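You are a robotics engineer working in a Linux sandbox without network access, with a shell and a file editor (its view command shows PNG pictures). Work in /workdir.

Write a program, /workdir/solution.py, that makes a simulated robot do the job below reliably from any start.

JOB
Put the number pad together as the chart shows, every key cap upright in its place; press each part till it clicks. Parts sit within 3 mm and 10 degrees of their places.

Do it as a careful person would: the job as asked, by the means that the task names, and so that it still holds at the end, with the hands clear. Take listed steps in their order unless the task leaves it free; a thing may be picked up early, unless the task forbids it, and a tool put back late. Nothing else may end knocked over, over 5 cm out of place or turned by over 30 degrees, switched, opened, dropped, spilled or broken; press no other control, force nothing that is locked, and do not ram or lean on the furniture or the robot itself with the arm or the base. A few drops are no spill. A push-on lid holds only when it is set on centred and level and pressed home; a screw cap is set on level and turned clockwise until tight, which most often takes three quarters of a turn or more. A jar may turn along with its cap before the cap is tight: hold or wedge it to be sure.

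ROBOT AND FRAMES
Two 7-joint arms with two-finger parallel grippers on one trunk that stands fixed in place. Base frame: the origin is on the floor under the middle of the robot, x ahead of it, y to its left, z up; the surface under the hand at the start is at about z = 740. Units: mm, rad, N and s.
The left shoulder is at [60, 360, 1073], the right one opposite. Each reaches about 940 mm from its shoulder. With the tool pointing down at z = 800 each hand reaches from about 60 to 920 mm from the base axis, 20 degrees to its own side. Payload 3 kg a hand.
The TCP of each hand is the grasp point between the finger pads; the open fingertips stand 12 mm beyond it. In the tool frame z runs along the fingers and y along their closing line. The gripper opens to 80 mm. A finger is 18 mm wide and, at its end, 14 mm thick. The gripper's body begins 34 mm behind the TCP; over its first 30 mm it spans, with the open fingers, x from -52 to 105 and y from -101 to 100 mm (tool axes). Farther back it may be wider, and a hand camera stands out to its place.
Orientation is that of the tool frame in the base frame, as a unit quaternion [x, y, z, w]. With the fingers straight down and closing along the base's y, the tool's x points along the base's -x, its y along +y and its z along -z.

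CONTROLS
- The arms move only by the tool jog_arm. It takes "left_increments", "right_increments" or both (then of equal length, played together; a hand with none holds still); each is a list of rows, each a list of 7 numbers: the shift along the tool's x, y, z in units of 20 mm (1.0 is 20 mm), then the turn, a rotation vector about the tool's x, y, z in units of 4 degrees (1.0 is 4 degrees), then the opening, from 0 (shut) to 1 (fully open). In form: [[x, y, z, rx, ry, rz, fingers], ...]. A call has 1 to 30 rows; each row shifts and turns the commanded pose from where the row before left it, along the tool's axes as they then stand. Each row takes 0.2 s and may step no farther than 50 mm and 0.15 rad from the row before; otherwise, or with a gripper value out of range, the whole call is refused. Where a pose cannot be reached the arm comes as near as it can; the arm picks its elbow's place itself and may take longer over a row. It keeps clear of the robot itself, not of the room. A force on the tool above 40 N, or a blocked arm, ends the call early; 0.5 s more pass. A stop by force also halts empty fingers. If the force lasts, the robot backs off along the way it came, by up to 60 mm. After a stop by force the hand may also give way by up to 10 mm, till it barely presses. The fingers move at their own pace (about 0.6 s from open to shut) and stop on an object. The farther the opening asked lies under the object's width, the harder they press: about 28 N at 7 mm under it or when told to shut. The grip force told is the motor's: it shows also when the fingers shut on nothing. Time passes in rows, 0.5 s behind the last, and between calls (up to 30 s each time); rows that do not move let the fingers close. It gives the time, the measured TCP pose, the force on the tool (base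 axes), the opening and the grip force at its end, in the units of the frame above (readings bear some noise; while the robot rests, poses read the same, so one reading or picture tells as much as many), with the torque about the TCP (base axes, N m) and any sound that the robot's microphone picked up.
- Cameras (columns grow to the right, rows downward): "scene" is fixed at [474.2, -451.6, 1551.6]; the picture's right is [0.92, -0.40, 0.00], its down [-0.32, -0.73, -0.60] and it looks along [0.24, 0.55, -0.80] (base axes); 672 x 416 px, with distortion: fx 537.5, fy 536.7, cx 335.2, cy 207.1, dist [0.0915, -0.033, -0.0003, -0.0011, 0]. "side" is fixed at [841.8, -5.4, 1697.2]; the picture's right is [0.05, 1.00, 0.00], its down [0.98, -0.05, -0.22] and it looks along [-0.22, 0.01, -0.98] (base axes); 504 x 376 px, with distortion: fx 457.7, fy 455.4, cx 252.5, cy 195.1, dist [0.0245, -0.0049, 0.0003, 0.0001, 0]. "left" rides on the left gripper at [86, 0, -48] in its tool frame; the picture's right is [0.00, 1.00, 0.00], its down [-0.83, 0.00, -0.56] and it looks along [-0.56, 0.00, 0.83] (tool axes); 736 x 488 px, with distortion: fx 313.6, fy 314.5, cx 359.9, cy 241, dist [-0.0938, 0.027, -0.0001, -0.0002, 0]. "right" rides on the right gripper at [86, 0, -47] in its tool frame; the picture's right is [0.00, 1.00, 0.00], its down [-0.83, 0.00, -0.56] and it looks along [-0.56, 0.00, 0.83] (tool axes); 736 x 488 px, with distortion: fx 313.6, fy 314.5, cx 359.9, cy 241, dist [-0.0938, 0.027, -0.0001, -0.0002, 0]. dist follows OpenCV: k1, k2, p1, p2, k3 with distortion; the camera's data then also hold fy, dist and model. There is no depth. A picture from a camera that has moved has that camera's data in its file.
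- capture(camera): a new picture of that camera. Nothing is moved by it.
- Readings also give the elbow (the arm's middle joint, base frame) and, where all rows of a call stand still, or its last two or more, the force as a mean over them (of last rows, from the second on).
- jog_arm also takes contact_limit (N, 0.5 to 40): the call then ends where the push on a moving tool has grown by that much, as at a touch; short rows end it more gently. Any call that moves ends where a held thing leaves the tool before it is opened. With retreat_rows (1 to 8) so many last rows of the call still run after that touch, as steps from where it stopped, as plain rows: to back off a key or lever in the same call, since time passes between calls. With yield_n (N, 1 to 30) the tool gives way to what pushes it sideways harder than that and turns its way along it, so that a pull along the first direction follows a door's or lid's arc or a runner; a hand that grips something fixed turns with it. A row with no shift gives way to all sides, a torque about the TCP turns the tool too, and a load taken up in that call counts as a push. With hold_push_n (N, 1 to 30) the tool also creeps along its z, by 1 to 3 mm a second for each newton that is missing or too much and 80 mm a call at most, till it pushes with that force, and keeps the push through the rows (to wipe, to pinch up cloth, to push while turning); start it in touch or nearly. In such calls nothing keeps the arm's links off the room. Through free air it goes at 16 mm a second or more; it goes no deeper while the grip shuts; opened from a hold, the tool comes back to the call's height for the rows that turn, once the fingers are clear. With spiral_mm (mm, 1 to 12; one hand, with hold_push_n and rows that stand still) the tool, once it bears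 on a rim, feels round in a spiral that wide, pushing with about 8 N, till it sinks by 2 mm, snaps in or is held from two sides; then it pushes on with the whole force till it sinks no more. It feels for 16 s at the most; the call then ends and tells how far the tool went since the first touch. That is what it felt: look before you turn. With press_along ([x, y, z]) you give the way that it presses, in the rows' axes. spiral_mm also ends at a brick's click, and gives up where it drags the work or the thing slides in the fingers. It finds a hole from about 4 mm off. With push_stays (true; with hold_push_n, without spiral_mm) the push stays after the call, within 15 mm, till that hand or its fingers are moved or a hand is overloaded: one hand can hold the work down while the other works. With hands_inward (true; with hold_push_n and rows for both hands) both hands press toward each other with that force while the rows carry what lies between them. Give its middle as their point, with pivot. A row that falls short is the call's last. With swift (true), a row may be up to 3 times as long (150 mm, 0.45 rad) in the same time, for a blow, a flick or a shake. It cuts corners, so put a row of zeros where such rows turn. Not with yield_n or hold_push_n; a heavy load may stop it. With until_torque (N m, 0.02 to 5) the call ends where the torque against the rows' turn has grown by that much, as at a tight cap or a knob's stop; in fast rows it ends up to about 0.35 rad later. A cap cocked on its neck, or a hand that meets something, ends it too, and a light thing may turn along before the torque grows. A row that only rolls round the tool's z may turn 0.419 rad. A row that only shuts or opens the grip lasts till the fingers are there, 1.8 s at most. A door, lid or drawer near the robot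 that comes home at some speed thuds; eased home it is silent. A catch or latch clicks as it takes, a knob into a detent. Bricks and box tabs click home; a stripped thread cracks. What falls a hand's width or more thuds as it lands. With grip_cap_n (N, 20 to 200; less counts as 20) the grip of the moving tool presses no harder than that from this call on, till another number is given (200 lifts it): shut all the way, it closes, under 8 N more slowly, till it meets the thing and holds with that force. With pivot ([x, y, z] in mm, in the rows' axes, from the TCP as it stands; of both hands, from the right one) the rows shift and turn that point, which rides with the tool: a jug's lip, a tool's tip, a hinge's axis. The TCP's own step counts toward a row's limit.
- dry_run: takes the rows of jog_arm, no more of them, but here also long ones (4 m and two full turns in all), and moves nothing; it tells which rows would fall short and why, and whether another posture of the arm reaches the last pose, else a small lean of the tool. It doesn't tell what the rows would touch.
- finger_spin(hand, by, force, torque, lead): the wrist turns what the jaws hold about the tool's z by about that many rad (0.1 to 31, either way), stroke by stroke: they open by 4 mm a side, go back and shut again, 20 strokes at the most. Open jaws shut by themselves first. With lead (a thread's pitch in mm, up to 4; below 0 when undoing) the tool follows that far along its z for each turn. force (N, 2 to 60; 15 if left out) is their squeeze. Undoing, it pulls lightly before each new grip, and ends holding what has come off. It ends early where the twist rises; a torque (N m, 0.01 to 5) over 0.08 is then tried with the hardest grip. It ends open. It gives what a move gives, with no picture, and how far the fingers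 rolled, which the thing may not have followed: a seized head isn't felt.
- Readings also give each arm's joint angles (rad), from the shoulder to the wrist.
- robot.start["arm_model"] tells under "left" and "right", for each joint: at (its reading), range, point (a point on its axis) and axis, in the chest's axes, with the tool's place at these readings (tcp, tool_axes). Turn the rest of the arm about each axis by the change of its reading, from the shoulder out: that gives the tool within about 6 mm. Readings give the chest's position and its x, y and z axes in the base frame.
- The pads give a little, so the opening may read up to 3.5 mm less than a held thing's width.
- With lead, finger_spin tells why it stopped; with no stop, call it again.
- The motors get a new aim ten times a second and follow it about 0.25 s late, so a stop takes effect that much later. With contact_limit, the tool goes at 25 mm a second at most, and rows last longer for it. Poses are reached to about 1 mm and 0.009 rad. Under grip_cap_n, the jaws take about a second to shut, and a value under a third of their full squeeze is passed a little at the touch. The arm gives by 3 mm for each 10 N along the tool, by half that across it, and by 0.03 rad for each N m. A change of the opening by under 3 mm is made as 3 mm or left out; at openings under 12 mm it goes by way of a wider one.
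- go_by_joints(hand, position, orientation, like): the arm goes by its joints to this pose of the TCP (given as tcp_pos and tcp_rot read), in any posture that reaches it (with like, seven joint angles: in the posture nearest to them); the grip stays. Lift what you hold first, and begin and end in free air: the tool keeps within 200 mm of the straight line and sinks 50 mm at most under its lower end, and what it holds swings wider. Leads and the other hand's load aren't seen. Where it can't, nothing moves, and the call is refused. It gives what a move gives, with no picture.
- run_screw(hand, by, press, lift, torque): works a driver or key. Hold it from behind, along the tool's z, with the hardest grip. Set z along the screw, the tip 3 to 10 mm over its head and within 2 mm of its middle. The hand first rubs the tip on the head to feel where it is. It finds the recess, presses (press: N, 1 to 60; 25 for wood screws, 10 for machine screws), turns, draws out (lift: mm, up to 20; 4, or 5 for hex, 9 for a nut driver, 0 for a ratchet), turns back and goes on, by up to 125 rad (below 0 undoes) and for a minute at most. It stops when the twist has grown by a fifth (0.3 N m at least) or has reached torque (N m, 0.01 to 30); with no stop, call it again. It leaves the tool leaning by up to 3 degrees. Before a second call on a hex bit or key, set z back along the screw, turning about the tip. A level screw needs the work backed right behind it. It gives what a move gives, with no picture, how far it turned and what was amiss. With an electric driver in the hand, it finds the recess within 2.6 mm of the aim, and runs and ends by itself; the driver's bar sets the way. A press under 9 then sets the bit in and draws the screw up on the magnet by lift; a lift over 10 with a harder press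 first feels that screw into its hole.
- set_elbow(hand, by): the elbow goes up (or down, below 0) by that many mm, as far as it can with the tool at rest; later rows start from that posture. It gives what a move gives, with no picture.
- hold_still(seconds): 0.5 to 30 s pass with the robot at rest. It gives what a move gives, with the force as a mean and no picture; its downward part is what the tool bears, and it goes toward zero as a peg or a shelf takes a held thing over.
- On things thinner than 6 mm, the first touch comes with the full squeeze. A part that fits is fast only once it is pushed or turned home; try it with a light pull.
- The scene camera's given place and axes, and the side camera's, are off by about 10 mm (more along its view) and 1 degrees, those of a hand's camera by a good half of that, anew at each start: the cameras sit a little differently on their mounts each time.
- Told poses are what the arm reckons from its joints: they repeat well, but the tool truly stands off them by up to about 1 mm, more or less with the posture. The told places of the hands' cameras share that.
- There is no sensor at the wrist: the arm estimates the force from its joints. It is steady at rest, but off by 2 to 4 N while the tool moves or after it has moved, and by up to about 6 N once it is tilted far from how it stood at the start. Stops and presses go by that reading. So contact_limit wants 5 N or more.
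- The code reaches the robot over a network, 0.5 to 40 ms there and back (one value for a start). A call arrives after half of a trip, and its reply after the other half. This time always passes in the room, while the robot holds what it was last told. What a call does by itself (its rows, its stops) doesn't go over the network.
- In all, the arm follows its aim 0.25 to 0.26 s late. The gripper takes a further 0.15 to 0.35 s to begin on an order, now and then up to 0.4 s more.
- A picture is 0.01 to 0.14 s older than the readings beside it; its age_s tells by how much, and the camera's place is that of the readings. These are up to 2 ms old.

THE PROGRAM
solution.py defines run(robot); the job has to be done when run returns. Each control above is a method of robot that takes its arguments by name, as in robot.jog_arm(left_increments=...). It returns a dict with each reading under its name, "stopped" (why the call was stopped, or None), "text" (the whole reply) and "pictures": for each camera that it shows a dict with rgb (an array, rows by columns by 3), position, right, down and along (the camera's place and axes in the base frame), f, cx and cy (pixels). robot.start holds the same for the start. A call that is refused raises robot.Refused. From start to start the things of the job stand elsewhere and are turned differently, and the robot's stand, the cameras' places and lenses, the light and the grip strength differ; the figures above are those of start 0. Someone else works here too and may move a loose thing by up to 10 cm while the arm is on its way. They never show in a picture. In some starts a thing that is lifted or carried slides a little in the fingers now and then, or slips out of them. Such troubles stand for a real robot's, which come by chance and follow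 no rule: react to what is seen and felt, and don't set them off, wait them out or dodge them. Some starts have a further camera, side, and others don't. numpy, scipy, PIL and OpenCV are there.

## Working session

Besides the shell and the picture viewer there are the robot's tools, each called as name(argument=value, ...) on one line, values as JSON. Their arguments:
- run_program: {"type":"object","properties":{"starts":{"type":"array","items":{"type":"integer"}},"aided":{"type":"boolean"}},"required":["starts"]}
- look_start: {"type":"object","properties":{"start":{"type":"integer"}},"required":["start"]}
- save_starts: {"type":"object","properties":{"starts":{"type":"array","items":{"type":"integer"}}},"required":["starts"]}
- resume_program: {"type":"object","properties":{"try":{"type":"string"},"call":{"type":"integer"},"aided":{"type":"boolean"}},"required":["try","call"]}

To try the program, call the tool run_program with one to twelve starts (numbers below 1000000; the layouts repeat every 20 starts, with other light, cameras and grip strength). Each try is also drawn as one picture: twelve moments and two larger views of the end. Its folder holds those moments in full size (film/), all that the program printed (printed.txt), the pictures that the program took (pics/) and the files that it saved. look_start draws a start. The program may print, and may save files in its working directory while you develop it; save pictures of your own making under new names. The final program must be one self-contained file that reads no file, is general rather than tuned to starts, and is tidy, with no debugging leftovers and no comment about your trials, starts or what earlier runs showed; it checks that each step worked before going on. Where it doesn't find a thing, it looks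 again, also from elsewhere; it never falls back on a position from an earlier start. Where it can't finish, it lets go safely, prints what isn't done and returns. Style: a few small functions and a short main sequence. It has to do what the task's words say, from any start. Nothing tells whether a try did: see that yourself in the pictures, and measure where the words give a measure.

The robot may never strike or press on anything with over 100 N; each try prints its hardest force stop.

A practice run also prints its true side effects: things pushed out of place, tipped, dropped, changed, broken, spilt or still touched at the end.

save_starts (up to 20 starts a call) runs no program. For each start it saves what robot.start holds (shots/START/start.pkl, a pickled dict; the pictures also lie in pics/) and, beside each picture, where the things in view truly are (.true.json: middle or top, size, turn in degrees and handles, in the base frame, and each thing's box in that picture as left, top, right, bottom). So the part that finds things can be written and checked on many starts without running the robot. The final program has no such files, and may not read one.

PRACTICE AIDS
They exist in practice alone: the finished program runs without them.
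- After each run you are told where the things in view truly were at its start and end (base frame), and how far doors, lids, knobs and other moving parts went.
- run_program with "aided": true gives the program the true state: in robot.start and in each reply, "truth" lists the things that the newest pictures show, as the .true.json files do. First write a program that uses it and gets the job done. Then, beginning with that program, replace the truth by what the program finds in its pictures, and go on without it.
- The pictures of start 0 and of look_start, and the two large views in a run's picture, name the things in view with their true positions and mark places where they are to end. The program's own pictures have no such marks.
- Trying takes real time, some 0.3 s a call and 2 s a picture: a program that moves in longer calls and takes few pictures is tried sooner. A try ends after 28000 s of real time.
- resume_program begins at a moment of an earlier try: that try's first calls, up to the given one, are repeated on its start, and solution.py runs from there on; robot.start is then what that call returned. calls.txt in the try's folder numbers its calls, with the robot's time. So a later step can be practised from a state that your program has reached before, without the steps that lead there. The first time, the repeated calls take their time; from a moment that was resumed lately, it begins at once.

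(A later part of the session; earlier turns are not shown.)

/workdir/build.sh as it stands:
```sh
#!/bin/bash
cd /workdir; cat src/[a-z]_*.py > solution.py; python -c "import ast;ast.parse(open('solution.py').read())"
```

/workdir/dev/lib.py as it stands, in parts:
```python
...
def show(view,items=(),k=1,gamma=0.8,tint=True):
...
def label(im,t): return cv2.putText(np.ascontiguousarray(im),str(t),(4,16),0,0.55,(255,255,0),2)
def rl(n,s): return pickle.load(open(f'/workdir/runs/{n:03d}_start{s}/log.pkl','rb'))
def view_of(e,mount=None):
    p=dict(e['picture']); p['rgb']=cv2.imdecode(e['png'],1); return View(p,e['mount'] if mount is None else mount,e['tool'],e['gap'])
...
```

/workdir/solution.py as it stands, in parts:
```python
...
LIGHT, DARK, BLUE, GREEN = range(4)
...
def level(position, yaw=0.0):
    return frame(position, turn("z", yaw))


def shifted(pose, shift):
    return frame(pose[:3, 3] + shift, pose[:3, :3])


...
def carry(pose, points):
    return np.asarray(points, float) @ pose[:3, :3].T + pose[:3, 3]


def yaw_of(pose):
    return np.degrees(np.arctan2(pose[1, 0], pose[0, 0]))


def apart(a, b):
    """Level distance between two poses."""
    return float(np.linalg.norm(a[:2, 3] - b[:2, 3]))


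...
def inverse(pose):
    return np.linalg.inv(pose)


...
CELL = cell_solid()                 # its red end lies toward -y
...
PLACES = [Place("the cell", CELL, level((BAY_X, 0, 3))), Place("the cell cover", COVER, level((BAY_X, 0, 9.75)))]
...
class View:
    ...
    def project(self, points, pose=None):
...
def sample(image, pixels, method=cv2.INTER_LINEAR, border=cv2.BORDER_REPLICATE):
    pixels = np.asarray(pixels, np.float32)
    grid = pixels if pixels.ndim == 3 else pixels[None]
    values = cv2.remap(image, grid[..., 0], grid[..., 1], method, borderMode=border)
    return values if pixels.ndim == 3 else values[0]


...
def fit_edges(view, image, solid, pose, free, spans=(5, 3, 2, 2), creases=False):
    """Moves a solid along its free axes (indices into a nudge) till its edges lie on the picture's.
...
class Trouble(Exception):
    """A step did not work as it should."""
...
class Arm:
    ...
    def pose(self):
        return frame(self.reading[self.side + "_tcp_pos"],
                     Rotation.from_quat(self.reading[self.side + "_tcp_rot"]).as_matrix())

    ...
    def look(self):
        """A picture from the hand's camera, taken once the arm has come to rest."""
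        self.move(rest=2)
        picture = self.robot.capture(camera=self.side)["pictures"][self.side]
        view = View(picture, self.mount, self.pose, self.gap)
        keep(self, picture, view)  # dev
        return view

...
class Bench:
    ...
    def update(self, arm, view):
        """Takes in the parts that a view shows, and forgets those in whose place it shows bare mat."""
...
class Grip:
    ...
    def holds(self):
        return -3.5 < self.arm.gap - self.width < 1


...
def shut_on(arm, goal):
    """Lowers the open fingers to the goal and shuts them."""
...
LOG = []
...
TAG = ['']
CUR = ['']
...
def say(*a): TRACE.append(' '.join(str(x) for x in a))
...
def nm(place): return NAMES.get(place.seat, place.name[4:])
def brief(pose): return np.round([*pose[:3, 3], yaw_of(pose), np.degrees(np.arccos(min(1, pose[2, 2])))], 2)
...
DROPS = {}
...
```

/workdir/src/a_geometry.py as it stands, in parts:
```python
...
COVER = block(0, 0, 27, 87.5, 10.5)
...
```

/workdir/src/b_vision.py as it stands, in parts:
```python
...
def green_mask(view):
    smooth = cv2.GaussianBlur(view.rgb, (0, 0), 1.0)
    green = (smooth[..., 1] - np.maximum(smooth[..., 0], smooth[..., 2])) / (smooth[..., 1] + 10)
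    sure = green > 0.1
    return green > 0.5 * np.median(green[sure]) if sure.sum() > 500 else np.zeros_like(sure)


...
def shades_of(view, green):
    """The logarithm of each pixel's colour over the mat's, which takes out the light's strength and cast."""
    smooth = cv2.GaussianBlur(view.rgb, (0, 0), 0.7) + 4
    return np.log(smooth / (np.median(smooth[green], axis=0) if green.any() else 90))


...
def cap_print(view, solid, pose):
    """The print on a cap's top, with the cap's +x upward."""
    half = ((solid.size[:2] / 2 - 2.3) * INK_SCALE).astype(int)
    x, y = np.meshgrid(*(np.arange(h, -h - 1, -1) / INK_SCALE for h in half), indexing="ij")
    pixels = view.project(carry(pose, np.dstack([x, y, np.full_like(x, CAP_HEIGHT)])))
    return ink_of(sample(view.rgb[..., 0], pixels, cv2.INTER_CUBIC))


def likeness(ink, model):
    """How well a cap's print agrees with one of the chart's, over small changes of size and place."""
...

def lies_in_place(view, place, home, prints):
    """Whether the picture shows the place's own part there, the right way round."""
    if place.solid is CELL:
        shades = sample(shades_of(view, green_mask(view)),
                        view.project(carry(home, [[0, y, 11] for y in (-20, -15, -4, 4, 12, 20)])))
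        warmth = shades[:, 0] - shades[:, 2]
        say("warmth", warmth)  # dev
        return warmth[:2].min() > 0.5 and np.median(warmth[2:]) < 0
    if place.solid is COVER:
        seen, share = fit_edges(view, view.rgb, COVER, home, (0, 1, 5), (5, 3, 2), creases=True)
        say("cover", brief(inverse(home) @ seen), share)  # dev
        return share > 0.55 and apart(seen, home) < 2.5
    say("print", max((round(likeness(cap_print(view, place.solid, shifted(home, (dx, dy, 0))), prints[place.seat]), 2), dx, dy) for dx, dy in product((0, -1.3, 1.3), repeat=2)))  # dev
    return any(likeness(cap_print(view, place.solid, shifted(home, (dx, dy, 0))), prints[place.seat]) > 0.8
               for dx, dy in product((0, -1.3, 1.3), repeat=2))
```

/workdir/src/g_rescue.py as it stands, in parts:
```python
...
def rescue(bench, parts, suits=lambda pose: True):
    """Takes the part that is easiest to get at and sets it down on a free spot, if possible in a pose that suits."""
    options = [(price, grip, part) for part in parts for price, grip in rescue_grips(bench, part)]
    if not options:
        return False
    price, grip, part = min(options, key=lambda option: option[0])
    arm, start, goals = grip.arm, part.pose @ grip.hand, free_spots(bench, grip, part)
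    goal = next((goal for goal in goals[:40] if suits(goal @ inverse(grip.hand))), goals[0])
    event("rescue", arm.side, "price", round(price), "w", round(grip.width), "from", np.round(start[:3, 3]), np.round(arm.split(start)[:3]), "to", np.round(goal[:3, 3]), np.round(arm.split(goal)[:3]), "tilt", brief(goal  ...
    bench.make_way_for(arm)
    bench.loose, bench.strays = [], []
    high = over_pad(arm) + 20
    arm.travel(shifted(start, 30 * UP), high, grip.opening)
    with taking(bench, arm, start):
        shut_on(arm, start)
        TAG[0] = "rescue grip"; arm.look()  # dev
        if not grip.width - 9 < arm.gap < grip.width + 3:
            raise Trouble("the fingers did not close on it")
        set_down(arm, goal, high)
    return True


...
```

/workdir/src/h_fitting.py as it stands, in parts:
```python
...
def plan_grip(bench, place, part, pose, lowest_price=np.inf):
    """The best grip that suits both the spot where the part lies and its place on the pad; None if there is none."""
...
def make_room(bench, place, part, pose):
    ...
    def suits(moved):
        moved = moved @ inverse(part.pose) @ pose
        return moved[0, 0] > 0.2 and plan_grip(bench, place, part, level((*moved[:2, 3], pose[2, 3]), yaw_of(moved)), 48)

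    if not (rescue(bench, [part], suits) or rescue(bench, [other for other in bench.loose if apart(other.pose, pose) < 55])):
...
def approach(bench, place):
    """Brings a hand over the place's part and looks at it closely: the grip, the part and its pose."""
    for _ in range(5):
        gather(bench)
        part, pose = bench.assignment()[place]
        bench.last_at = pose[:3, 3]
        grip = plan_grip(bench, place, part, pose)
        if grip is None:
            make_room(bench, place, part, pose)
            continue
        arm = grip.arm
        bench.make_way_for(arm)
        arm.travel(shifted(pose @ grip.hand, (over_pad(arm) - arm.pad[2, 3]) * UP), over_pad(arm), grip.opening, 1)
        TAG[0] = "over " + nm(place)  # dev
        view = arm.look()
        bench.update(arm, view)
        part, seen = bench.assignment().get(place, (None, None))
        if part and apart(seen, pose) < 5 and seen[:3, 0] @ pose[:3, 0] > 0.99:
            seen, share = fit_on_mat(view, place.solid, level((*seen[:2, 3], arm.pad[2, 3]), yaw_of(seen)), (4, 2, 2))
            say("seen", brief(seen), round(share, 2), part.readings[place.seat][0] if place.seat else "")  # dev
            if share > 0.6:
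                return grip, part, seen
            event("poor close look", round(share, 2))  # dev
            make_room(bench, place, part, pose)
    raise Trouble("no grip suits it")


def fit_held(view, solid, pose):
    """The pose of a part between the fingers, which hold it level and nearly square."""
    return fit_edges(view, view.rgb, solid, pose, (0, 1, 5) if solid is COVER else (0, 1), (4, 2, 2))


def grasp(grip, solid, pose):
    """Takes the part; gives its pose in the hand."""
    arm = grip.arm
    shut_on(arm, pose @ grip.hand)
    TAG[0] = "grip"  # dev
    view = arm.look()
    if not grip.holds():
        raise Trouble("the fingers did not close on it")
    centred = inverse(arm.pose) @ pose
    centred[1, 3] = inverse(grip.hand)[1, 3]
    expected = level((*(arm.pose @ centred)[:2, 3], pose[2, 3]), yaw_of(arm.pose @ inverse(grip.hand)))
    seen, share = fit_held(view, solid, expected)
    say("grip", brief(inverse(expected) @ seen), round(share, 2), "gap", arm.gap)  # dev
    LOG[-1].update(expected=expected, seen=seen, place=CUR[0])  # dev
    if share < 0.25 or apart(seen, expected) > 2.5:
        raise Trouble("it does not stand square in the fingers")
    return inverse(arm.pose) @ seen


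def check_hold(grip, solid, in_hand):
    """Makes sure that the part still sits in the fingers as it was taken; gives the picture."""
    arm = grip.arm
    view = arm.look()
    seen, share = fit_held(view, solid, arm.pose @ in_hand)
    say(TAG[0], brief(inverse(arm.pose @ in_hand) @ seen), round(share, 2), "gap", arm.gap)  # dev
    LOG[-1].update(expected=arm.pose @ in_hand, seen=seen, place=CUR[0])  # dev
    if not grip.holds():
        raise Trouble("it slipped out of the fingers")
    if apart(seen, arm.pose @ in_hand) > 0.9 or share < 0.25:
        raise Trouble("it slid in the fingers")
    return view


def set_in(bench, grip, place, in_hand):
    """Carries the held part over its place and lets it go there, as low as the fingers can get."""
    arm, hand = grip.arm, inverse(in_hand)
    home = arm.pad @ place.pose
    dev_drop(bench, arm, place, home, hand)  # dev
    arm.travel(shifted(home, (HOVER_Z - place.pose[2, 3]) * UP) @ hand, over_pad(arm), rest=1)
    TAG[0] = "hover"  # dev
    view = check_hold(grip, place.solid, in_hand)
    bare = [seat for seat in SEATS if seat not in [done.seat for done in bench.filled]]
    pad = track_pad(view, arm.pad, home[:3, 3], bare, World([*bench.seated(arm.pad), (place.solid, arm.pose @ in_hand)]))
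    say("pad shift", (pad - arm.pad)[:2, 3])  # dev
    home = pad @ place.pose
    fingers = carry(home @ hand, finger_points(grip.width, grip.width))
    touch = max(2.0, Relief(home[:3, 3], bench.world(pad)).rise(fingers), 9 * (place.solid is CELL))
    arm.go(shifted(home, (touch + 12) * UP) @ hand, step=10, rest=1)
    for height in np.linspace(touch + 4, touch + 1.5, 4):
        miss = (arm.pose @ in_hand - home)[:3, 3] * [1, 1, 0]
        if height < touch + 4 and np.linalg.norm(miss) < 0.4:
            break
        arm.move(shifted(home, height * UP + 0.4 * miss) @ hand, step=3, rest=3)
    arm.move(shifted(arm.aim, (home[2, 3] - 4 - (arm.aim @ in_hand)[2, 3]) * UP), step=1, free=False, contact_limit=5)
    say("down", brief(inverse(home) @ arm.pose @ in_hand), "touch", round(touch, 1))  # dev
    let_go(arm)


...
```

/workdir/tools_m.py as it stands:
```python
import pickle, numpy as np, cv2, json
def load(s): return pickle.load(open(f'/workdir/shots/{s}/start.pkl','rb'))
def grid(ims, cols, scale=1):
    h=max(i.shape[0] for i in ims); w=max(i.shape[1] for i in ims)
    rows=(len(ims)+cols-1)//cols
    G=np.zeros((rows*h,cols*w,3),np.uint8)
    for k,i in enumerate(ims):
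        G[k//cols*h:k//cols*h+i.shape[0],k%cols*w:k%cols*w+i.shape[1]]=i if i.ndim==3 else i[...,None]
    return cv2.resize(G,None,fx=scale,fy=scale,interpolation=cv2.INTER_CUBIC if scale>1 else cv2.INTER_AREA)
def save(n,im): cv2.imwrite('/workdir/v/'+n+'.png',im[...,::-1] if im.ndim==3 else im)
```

```bash
cd /workdir; grep -n -v "^   \.\|# picture\|   stem" runs/020_start7/trace.txt | cut -c1-170 | sed -n 3,60p | grep -v "^[0-9]*:plan" ; grep -n "left the tool" -B6 runs/020_start7/trace.txt | cut -c1-130; cd dev; cat > t18.py <<'E'
from lib import *
ims=[]
L=rl(20,7)
for i in (38,39,50,51,88,89,100,101):
    if i>=len(L): continue
    e=L[i]; v=view_of(e)
    it=[(COVER,e['expected'])] if 'expected' in e else []
    ims.append(label(cv2.resize(show(v,it,k=2,tint=False),None,fx=.28,fy=.28,interpolation=cv2.INTER_AREA),f"{i} {e['tag']}"))
save('a',grid(ims,3))
E
python t18.py
```

```text
67:free fit left [ 1.8  -2.16  1.76] [ 0.09 -0.18  0.19] [730.04   5.16 749.94] 0.13355938526104147
72:felt fit left [ 1.8  -2.03  1.64] [ 0.1  -0.18  0.19] [730.04   5.17 750.1 ] 0.36512021960086727 0.13377618853635084
86:chart [[   0.87   -0.08   -0.5 ]
87: [ 971.36 -109.28  855.42]] mat ((23.281646728515625, 0.196258544921875), (616.207763671875, 267.896728515625), 89.82194519042969)
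93:seen [849.51 135.64 750.1    0.12   0.  ] 0.72 
100:grip [-0.04 -1.18  0.    0.    0.  ] 0.38 gap 12.9
105:hover [-0.16  0.38  0.    0.    0.  ] 0.58 gap 12.9
106:pad shift [ 0.18 -0.2 ]
110:down [ 0.3   0.07 10.    0.13  0.05] touch 9.5
117:warmth [ 1.63 -0.2  -0.26 -0.11  0.02 -0.05]
121:warmth [ 1.15  0.85 -0.02 -0.02 -0.14 -0.21]
125:press 9 [ 0.13 -0.11  0.  ] True lean 11
127:OK cell 129.7
128:EVENT cell cover rescue right price 60 w 26 from [ 848. -130.  768.] [ 94. -10.   0.] to [809. -96. 768.] [180. -10.  -0.] tilt 0.0
176:seen [813.65 -94.77 750.8  -89.99   0.  ] 0.91 
183:grip [-0.24  2.33  0.    0.24  0.  ] 0.56 gap 26.7
188:hover [ 0.02 -1.15  0.    0.01  0.  ] 0.74 gap 26.7
189:EVENT cell cover put back
197:EVENT cell cover TROUBLE it slid in the fingers
202:cover [-2.73 -0.18  0.   -0.37  0.  ] 0.5075757575757576
206:cover [ 0.95 -1.95  0.   -0.13  0.  ] 0.4012345679012346
237:seen [814.19 -94.76 750.8  -89.67   0.  ] 0.92 
244:grip [ 0.04 -0.63  0.    0.79  0.  ] 0.9 gap 26.7
249:EVENT cell cover TROUBLE it slipped out of the fingers
253:cover [-1.08 -2.22  0.    1.51  0.  ] 0.25925925925925924
257:cover [-1.51 -1.14  0.   -0.39  0.  ] 0.47692307692307695
283:missing ['cell cover']
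303:EVENT cell cover locate at [780. -72.] 4 [824.3  -63.31 760.81 113.07 178.69] 0.95
304:EVENT cell cover rescue right price 36 w 25 from [836. -58. 766.] [203.  -0.  20.] to [ 711. -265.  769.] [-0.  0. 15.] tilt 175.02
349:seen [ 725.79 -264.54  750.8    89.4     0.  ] 0.52 
350:EVENT cell cover poor close look 0.52
352:EVENT cell cover rescue right price 19 w 25 from [ 725. -264.  764.] [-1.  0.  0.] to [814. -95. 768.] [195.  -0.   5.] tilt 5.0
398:seen [812.78 -95.22 750.8  -75.33   0.  ] 0.93 
405:grip [ 0.26 -0.38  0.    0.08  0.  ] 0.86 gap 26.7
410:hover [ 1.05 -0.31  0.   -1.2   0.  ] 0.72 gap 26.7
411:EVENT cell cover put back
419:EVENT cell cover TROUBLE it slid in the fingers
423:cover [-2.32 -0.79  0.    0.65  0.  ] 0.5378787878787878
427:cover [-1.35 -1.32  0.    1.88  0.  ] 0.2777777777777778
458:seen [813.42 -95.53 750.8  -75.65   0.  ] 0.94 
465:grip [ 0.57 -0.51  0.   -0.28  0.  ] 0.74 gap 26.7
470:hover [-0.05  0.22  0.    0.21  0.  ] 0.92 gap 26.7
471:pad shift [-0.85  0.29]
478:down [ 0.52 -0.47  2.51 -0.32  0.44] touch 2.0
485:cover [-0.94  1.27  0.   -0.16  0.  ] 0.7230769230769231
489:press 9 [-0.08  0.83  0.15] False lean 11
491:press 18 [-0.48  0.33 -1.45] True lean 11
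493:OK cell cover 623.8
500:seen [786.75 225.92 750.1    5.93   0.  ] 0.99 0.038452263053061896
507:grip [-1.41  0.01  0.   -0.    0.  ] 0.81 gap 16.5
240-   . r [767.2, -95.3, 766.2] [  0.  -0. -10.] err [ 0.8 -0.3  0. ] F [0.4, 0.2, -0.4] gap 34.8 0.0 t 285.3 
241-   . r [767.2, -95.3, 766.3] [  0.  -0. -10.] err  F [0.4, 0.2, -0.3] gap 26.7 17.1 t 287.2 
242-   . r [767.2, -95.3, 766.3] [  0.  -0. -10.] err  F [0.4, 0.1, -0.4] gap 26.7 17.6 t 288.1 
243-   # picture 51 grip
244-grip [ 0.04 -0.63  0.    0.79  0.  ] 0.9 gap 26.7
245-   . r [766.9, -94.8, 810.1] [  0.  -0. -10.] err [ 0.5  0.2 -0.2] F [-0.7, 0.3, 0.6] gap 26.7 17.8 t 289.9 
246:   . r [779.5, -71.8, 819.4] [ 38.  -0. -10.] err [-16.5 -30.2 -12.9] F [-0.9, -0.2, 0.3] gap 6.9 0.0 t 291.6 stopped in row 6
```

View /workdir/v/a.png

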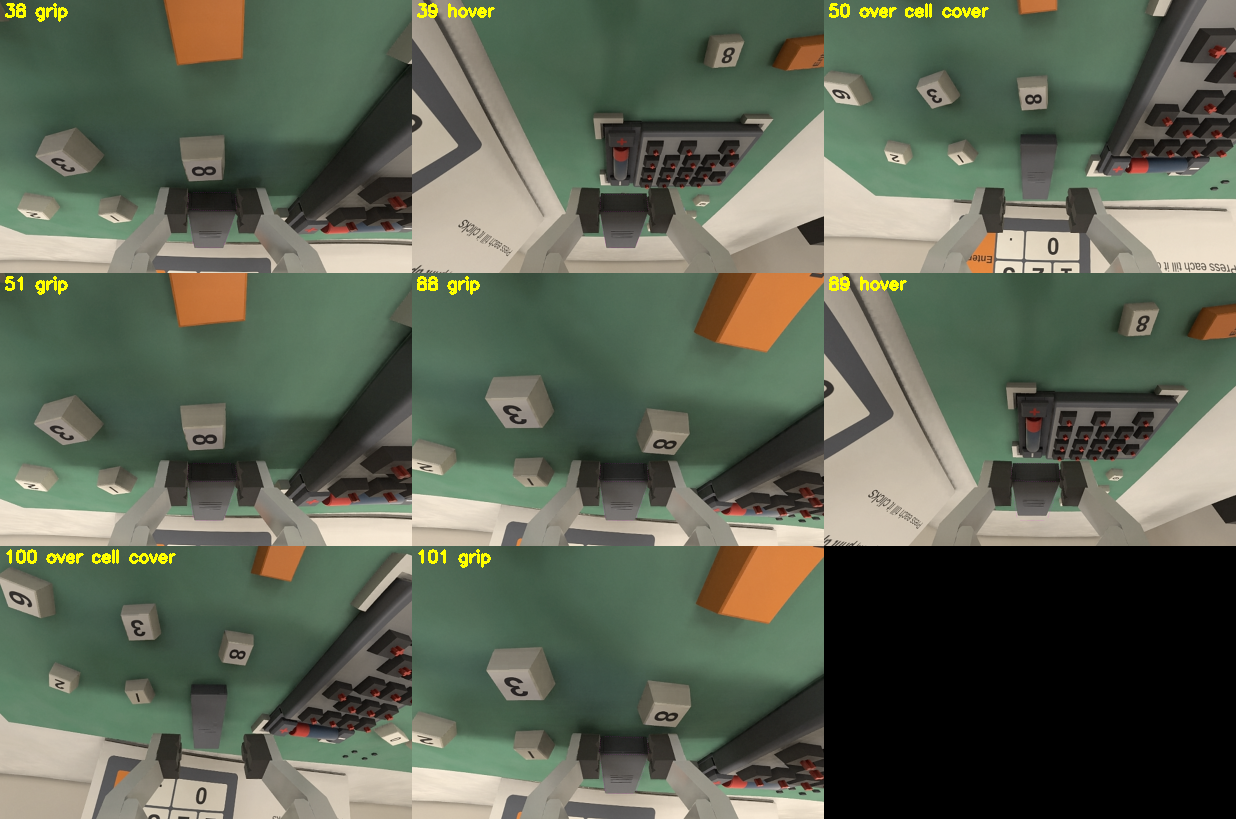

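```bash
cd /workdir; python - <<'E'
p='src/b_vision.py'; s=open(p).read()
a=s.index("def lies_in_place(")
s=s[:a]+'''def warmth_at(view, points):
    """How much redder than blue the picture is at the points."""
    shades = sample(shades_of(view, green_mask(view)), view.project(points))
    return shades[:, 0] - shades[:, 2]


def lies_in_place(view, place, home, prints):
    """Whether the picture shows the place's own part there, the right way round."""
    if place.solid is CELL:
        warmth = warmth_at(view, carry(home, [[0, y, 16] for y in (-19, -15, -4, 4, 12, 19)]))
        say("warmth", warmth)  # dev
        return warmth[:2].min() > 0.5 and np.median(warmth[2:]) < 0.1
    if place.solid is COVER:
        seen, share = fit_edges(view, view.rgb, COVER, home, (0, 1, 5), (5, 3, 2), creases=True)
        red_end = warmth_at(view, carry(home, [[x, -17, 6] for x in (-5, 0, 5)]))
        say("cover", brief(inverse(home) @ seen), share, red_end)  # dev
        return share > 0.5 and apart(seen, home) < 2.5 and red_end.max() < 0.5
    say("print", max((round(likeness(cap_print(view, place.solid, shifted(home, (dx, dy, 0))), prints[place.seat]), 2), dx, dy) for dx, dy in product((0, -1.3, 1.3), repeat=2)))  # dev
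    return any(likeness(cap_print(view, place.solid, shifted(home, (dx, dy, 0))), prints[place.seat]) > 0.8
               for dx, dy in product((0, -1.3, 1.3), repeat=2))
'''
open(p,'w').write(s)
p='src/g_rescue.py'; s=open(p).read()
s=s.replace("    bench.loose, bench.strays = [], []\n    high","    bench.loose, bench.strays = [other for other in bench.loose if other is not part], []\n    high")
open(p,'w').write(s)
p='src/h_fitting.py'; s=open(p).read()
s=s.replace('''        moved = moved @ inverse(part.pose) @ pose
        return moved[0, 0] > 0.2 and plan_grip(bench, place, part, level((*moved[:2, 3], pose[2, 3]), yaw_of(moved)), 48)
''','''        moved = moved @ inverse(part.pose) @ pose
        return plan_grip(bench, place, part, level((*moved[:2, 3], pose[2, 3]), yaw_of(moved)), 48)
''')
s=s.replace("            if share > 0.6:\n                return grip","            if share > 0.45:\n                return grip")
a=s.index("def fit_held("); b=s.index("def set_in(")
s=s[:a]+'''def fit_held(view, solid, pose):
    """The pose of a part between the fingers, which hold it level and square, and the share of edges that agree."""
    return fit_edges(view, view.rgb, solid, pose, (0, 1), (4, 2, 2))


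def grasp(grip, solid, pose):
    """Takes the part; gives its pose in the hand. Only a cap shows well enough there to be measured anew."""
    arm = grip.arm
    shut_on(arm, pose @ grip.hand)
    TAG[0] = "grip"  # dev
    view = arm.look()
    if not grip.holds():
        raise Trouble("the fingers did not close on it")
    hand = arm.pose @ inverse(grip.hand)
    expected = level((*(hand[:3, 3] + arm.pose[:3, 0] * (arm.pose[:3, 0] @ (pose - hand)[:3, 3]))[:2], pose[2, 3]), yaw_of(hand))
    seen, share = fit_held(view, solid, expected)
    say("grip", brief(inverse(expected) @ seen), round(share, 2), "gap", arm.gap)  # dev
    LOG[-1].update(expected=expected, seen=seen, place=CUR[0])  # dev
    if share < 0.2 or apart(seen, expected) > 2.8:
        raise Trouble("it does not stand square in the fingers")
    return inverse(arm.pose) @ (seen if solid.colour == LIGHT else expected)


def check_hold(grip, solid, in_hand):
    """Makes sure that the part still sits in the fingers as it was taken; gives the picture."""
    arm = grip.arm
    view = arm.look()
    seen, share = fit_held(view, solid, arm.pose @ in_hand)
    say(TAG[0], brief(inverse(arm.pose @ in_hand) @ seen), round(share, 2), "gap", arm.gap)  # dev
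    LOG[-1].update(expected=arm.pose @ in_hand, seen=seen, place=CUR[0])  # dev
    if not grip.holds():
        raise Trouble("it slipped out of the fingers")
    if apart(seen, arm.pose @ in_hand) > (0.9 if solid.colour == LIGHT else 2.5) or share < 0.25:
        raise Trouble("it slid in the fingers")
    return view


'''+s[b:]
open(p,'w').write(s)
E
./build.sh; grep -h "^grip\|^hover\|^down" runs/017*/trace.txt | awk 'BEGIN{n=0} /gap 1[23]\./{print; getline; print}' | head -24 | cut -c1-90
cat > dev/drops.py <<'E'
def dev_setup(robot):
    random = np.random.default_rng(int(abs(robot.start["left_tcp_pos"][0] * 10 + robot.start["right_tcp_pos"][1] * 70)))
    for k, place in enumerate(PLACES):
        if place.seat and random.random() < 0.6:
            spread = random.choice([3, 10, 25])
            DROPS[nm(place)] = [*random.normal(size=2) * spread, *random.normal(size=2) * [8, 5]]
    print({k: np.round(v).tolist() for k, v in DROPS.items()})
E
cat dev/drops.py >> solution.py
```

```text
grip [ 0.13 -1.34  0.   -0.    0.  ] 0.5 gap 12.9
hover [-0.23  0.62  0.    0.    0.  ] 0.71 gap 12.9
grip [-0.24 -0.66  0.   -0.    0.  ] 0.54 gap 13.0
hover [ 0.48  0.73  0.   -0.    0.  ] 0.35 gap 0.0
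grip [ 0.32 -0.98  0.   -0.    0.  ] 0.36 gap 13.0
hover [-0.04  0.6   0.    0.    0.  ] 0.55 gap 13.0
grip [ 0.23 -1.08  0.   -0.    0.  ] 0.6 gap 13.0
hover [-0.4  -0.53 -0.    0.    0.  ] 0.2 gap 0.0
grip [ 0.12 -0.74  0.    0.    0.  ] 0.35 gap 12.9
hover [-0.13  0.43  0.    0.    0.  ] 0.58 gap 12.9
```

run_program(starts=[2])

```text
start 2: the program ran to its end; ended at 1652 s after 1237 calls; force stops 0; side effects: none; picture: runs/021_start2/film.png
truly, at the start (base frame, mm): penlight cell middle [849.0, 135.0, 757.0], turned -90.0 degrees; cell cover middle [849.0, -135.0, 755.0], turned -86.0 degrees; key cap middle [672.0, 168.0, 755.0], turned -92.0 degrees; key cap middle [789.0, -157.0, 755.0], turned -68.0 degrees; key cap middle [674.0, 222.0, 755.0], turned -68.0 degrees; key cap middle [787.0, 226.0, 755.0], turned -85.0 degrees; key cap middle [728.0, 113.0, 755.0], turned -89.0 degrees; key cap middle [733.0, -100.0, 755.0], turned 6.0 degrees; key cap middle [673.0, 110.0, 755.0], turned -101.0 degrees; key cap middle [729.0, 227.0, 755.0], turned -82.0 degrees; key cap middle [730.0, 169.0, 755.0], turned -112.0 degrees; key cap middle [729.0, -216.0, 755.0], turned -10.0 degrees; key cap middle [673.0, -216.0, 755.0], turned -75.0 degrees; key cap middle [790.0, -215.0, 755.0], turned -108.0 degrees; key cap middle [731.0, -157.0, 755.0], turned -74.0 degrees; wide key cap middle [790.0, 111.0, 755.0], turned -109.0 degrees
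truly, at the end (base frame, mm): penlight cell middle [797.0, 4.0, 760.0], turned -92.0 degrees; cell cover middle [797.0, 4.0, 765.0], turned 90.0 degrees; key cap middle [768.0, 33.0, 776.0], turned -90.0 degrees; key cap middle [768.0, 14.0, 776.0], turned 90.0 degrees; key cap middle [768.0, -5.0, 776.0], turned -98.0 degrees; key cap middle [768.0, -24.0, 776.0], turned -90.0 degrees; key cap middle [728.0, 113.0, 755.0], turned -89.0 degrees; key cap middle [734.0, -100.0, 755.0], turned 6.0 degrees; key cap middle [812.0, -55.0, 760.0], turned 111.0 degrees; key cap middle [729.0, 227.0, 755.0], turned -82.0 degrees; key cap middle [730.0, 169.0, 755.0], turned -112.0 degrees; key cap middle [729.0, -216.0, 755.0], turned -10.0 degrees; key cap middle [673.0, -216.0, 755.0], turned -75.0 degrees; key cap middle [790.0, -215.0, 755.0], turned -108.0 degrees; key cap middle [731.0, -157.0, 755.0], turned -74.0 degrees; wide key cap middle [790.0, 111.0, 755.0], turned -109.0 degrees
126 elbow
Num #126 elbow
Num #126 put back
Num #126 TROUBLE the left hand did not get to [785. 208. 832.]
Num #142 locate at [819. 114.] 0 [821.37 114.76 759.29  15.81  98.61] 0.98
Num #142 rescue left price 28 w 16 from [821. 114. 766.] [ 23.   0. -15.] to [657. 162. 766.] [-165.    0.   45.] tilt 38.61
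* #153 TROUBLE dropped on purpose
/ #156 TROUBLE dropped on purpose
/ #172 locate at [762.  22.] 0 [ 738.61    4.7   780.26 -106.16  145.32] 1.13
/ #172 rescue left price 151 w 21 from [736.   7. 788.] [-16.   0.  -5.] to [651. 157. 769.] [-120.   -0.   45.] tilt 101.42
/ #187 locate at [651. 157.] 0 [653.61 160.48 759.15 146.41 100.  ] 1.1
/ #187 rescue left price 25 w 16 from [657. 166. 766.] [-124.    0.  -15.] to [651. 162. 766.] [-150.   -0.   45.] tilt 40.0
9 #198 TROUBLE dropped on purpose
9 #214 locate at [750. -20.] 0 [749.24 -18.48 770.77 -86.15  20.1 ] 0.95
9 #214 rescue right price 35 w 18 from [748. -19. 787.] [ 4. -0. -0.] to [791. -99. 768.] [ 45.   0. -10.] tilt 11.26
9 #215 TROUBLE it slipped out of the fingers
9 #231 locate at [748. -20.] 0 [ 749.69  -18.77  770.74 -173.24   14.15] 0.96
9 #231 rescue right price 40 w 18 from [748. -20. 787.] [ 5. -0. -0.] to [793. -97. 770.] [45.  0.  0.] tilt 14.15
9 #232 TROUBLE it slipped out of the fingers
9 #248 locate at [748. -21.] 0 [ 750.1   -19.61  771.14 -175.14   13.4 ] 0.96
9 #248 rescue right price 38 w 18 from [748. -21. 787.] [ 4. -0. -0.] to [793. -97. 769.] [45.  0.  0.] tilt 13.4
9 #249 TROUBLE it slipped out of the fingers
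9 #265 locate at [780. -75.] 0 [810.06 -51.5  756.45 -69.29  52.77] 0.99
9 #265 TROUBLE a part lies where the fingers cannot get at it
9 #281 locate at [780. -75.] 0 [810.09 -51.51 756.51 -68.36  52.14] 0.98
9 #281 TROUBLE a part lies where the fingers cannot get at it
9 #297 locate at [780. -75.] 0 [809.96 -51.46 756.8   20.53  53.64] 0.98
9 #297 TROUBLE a part lies where the fingers cannot get at it
9 #313 locate at [780. -75.] 0 [809.94 -51.6  756.72 112.3   52.11] 0.99
9 #313 TROUBLE a part lies where the fingers cannot get at it
Stopped: a part lies where the fingers cannot get at it.
Not done: the cap in row 2, column 3; the cap in row 2, column 1; the cap in row 3, column 1; the cap in row 5, column 1; the cap in row 5, column 3; the cap in row 4, column 1; the cap in row 4, column 3; the cap in row 4, column 4; the cap in row 3, column 2; the cap in row 2, column 4; the cap in row 2, column 2; the cap in row 3, column 3; the cap in row 4, column 2
end 1652.5
```

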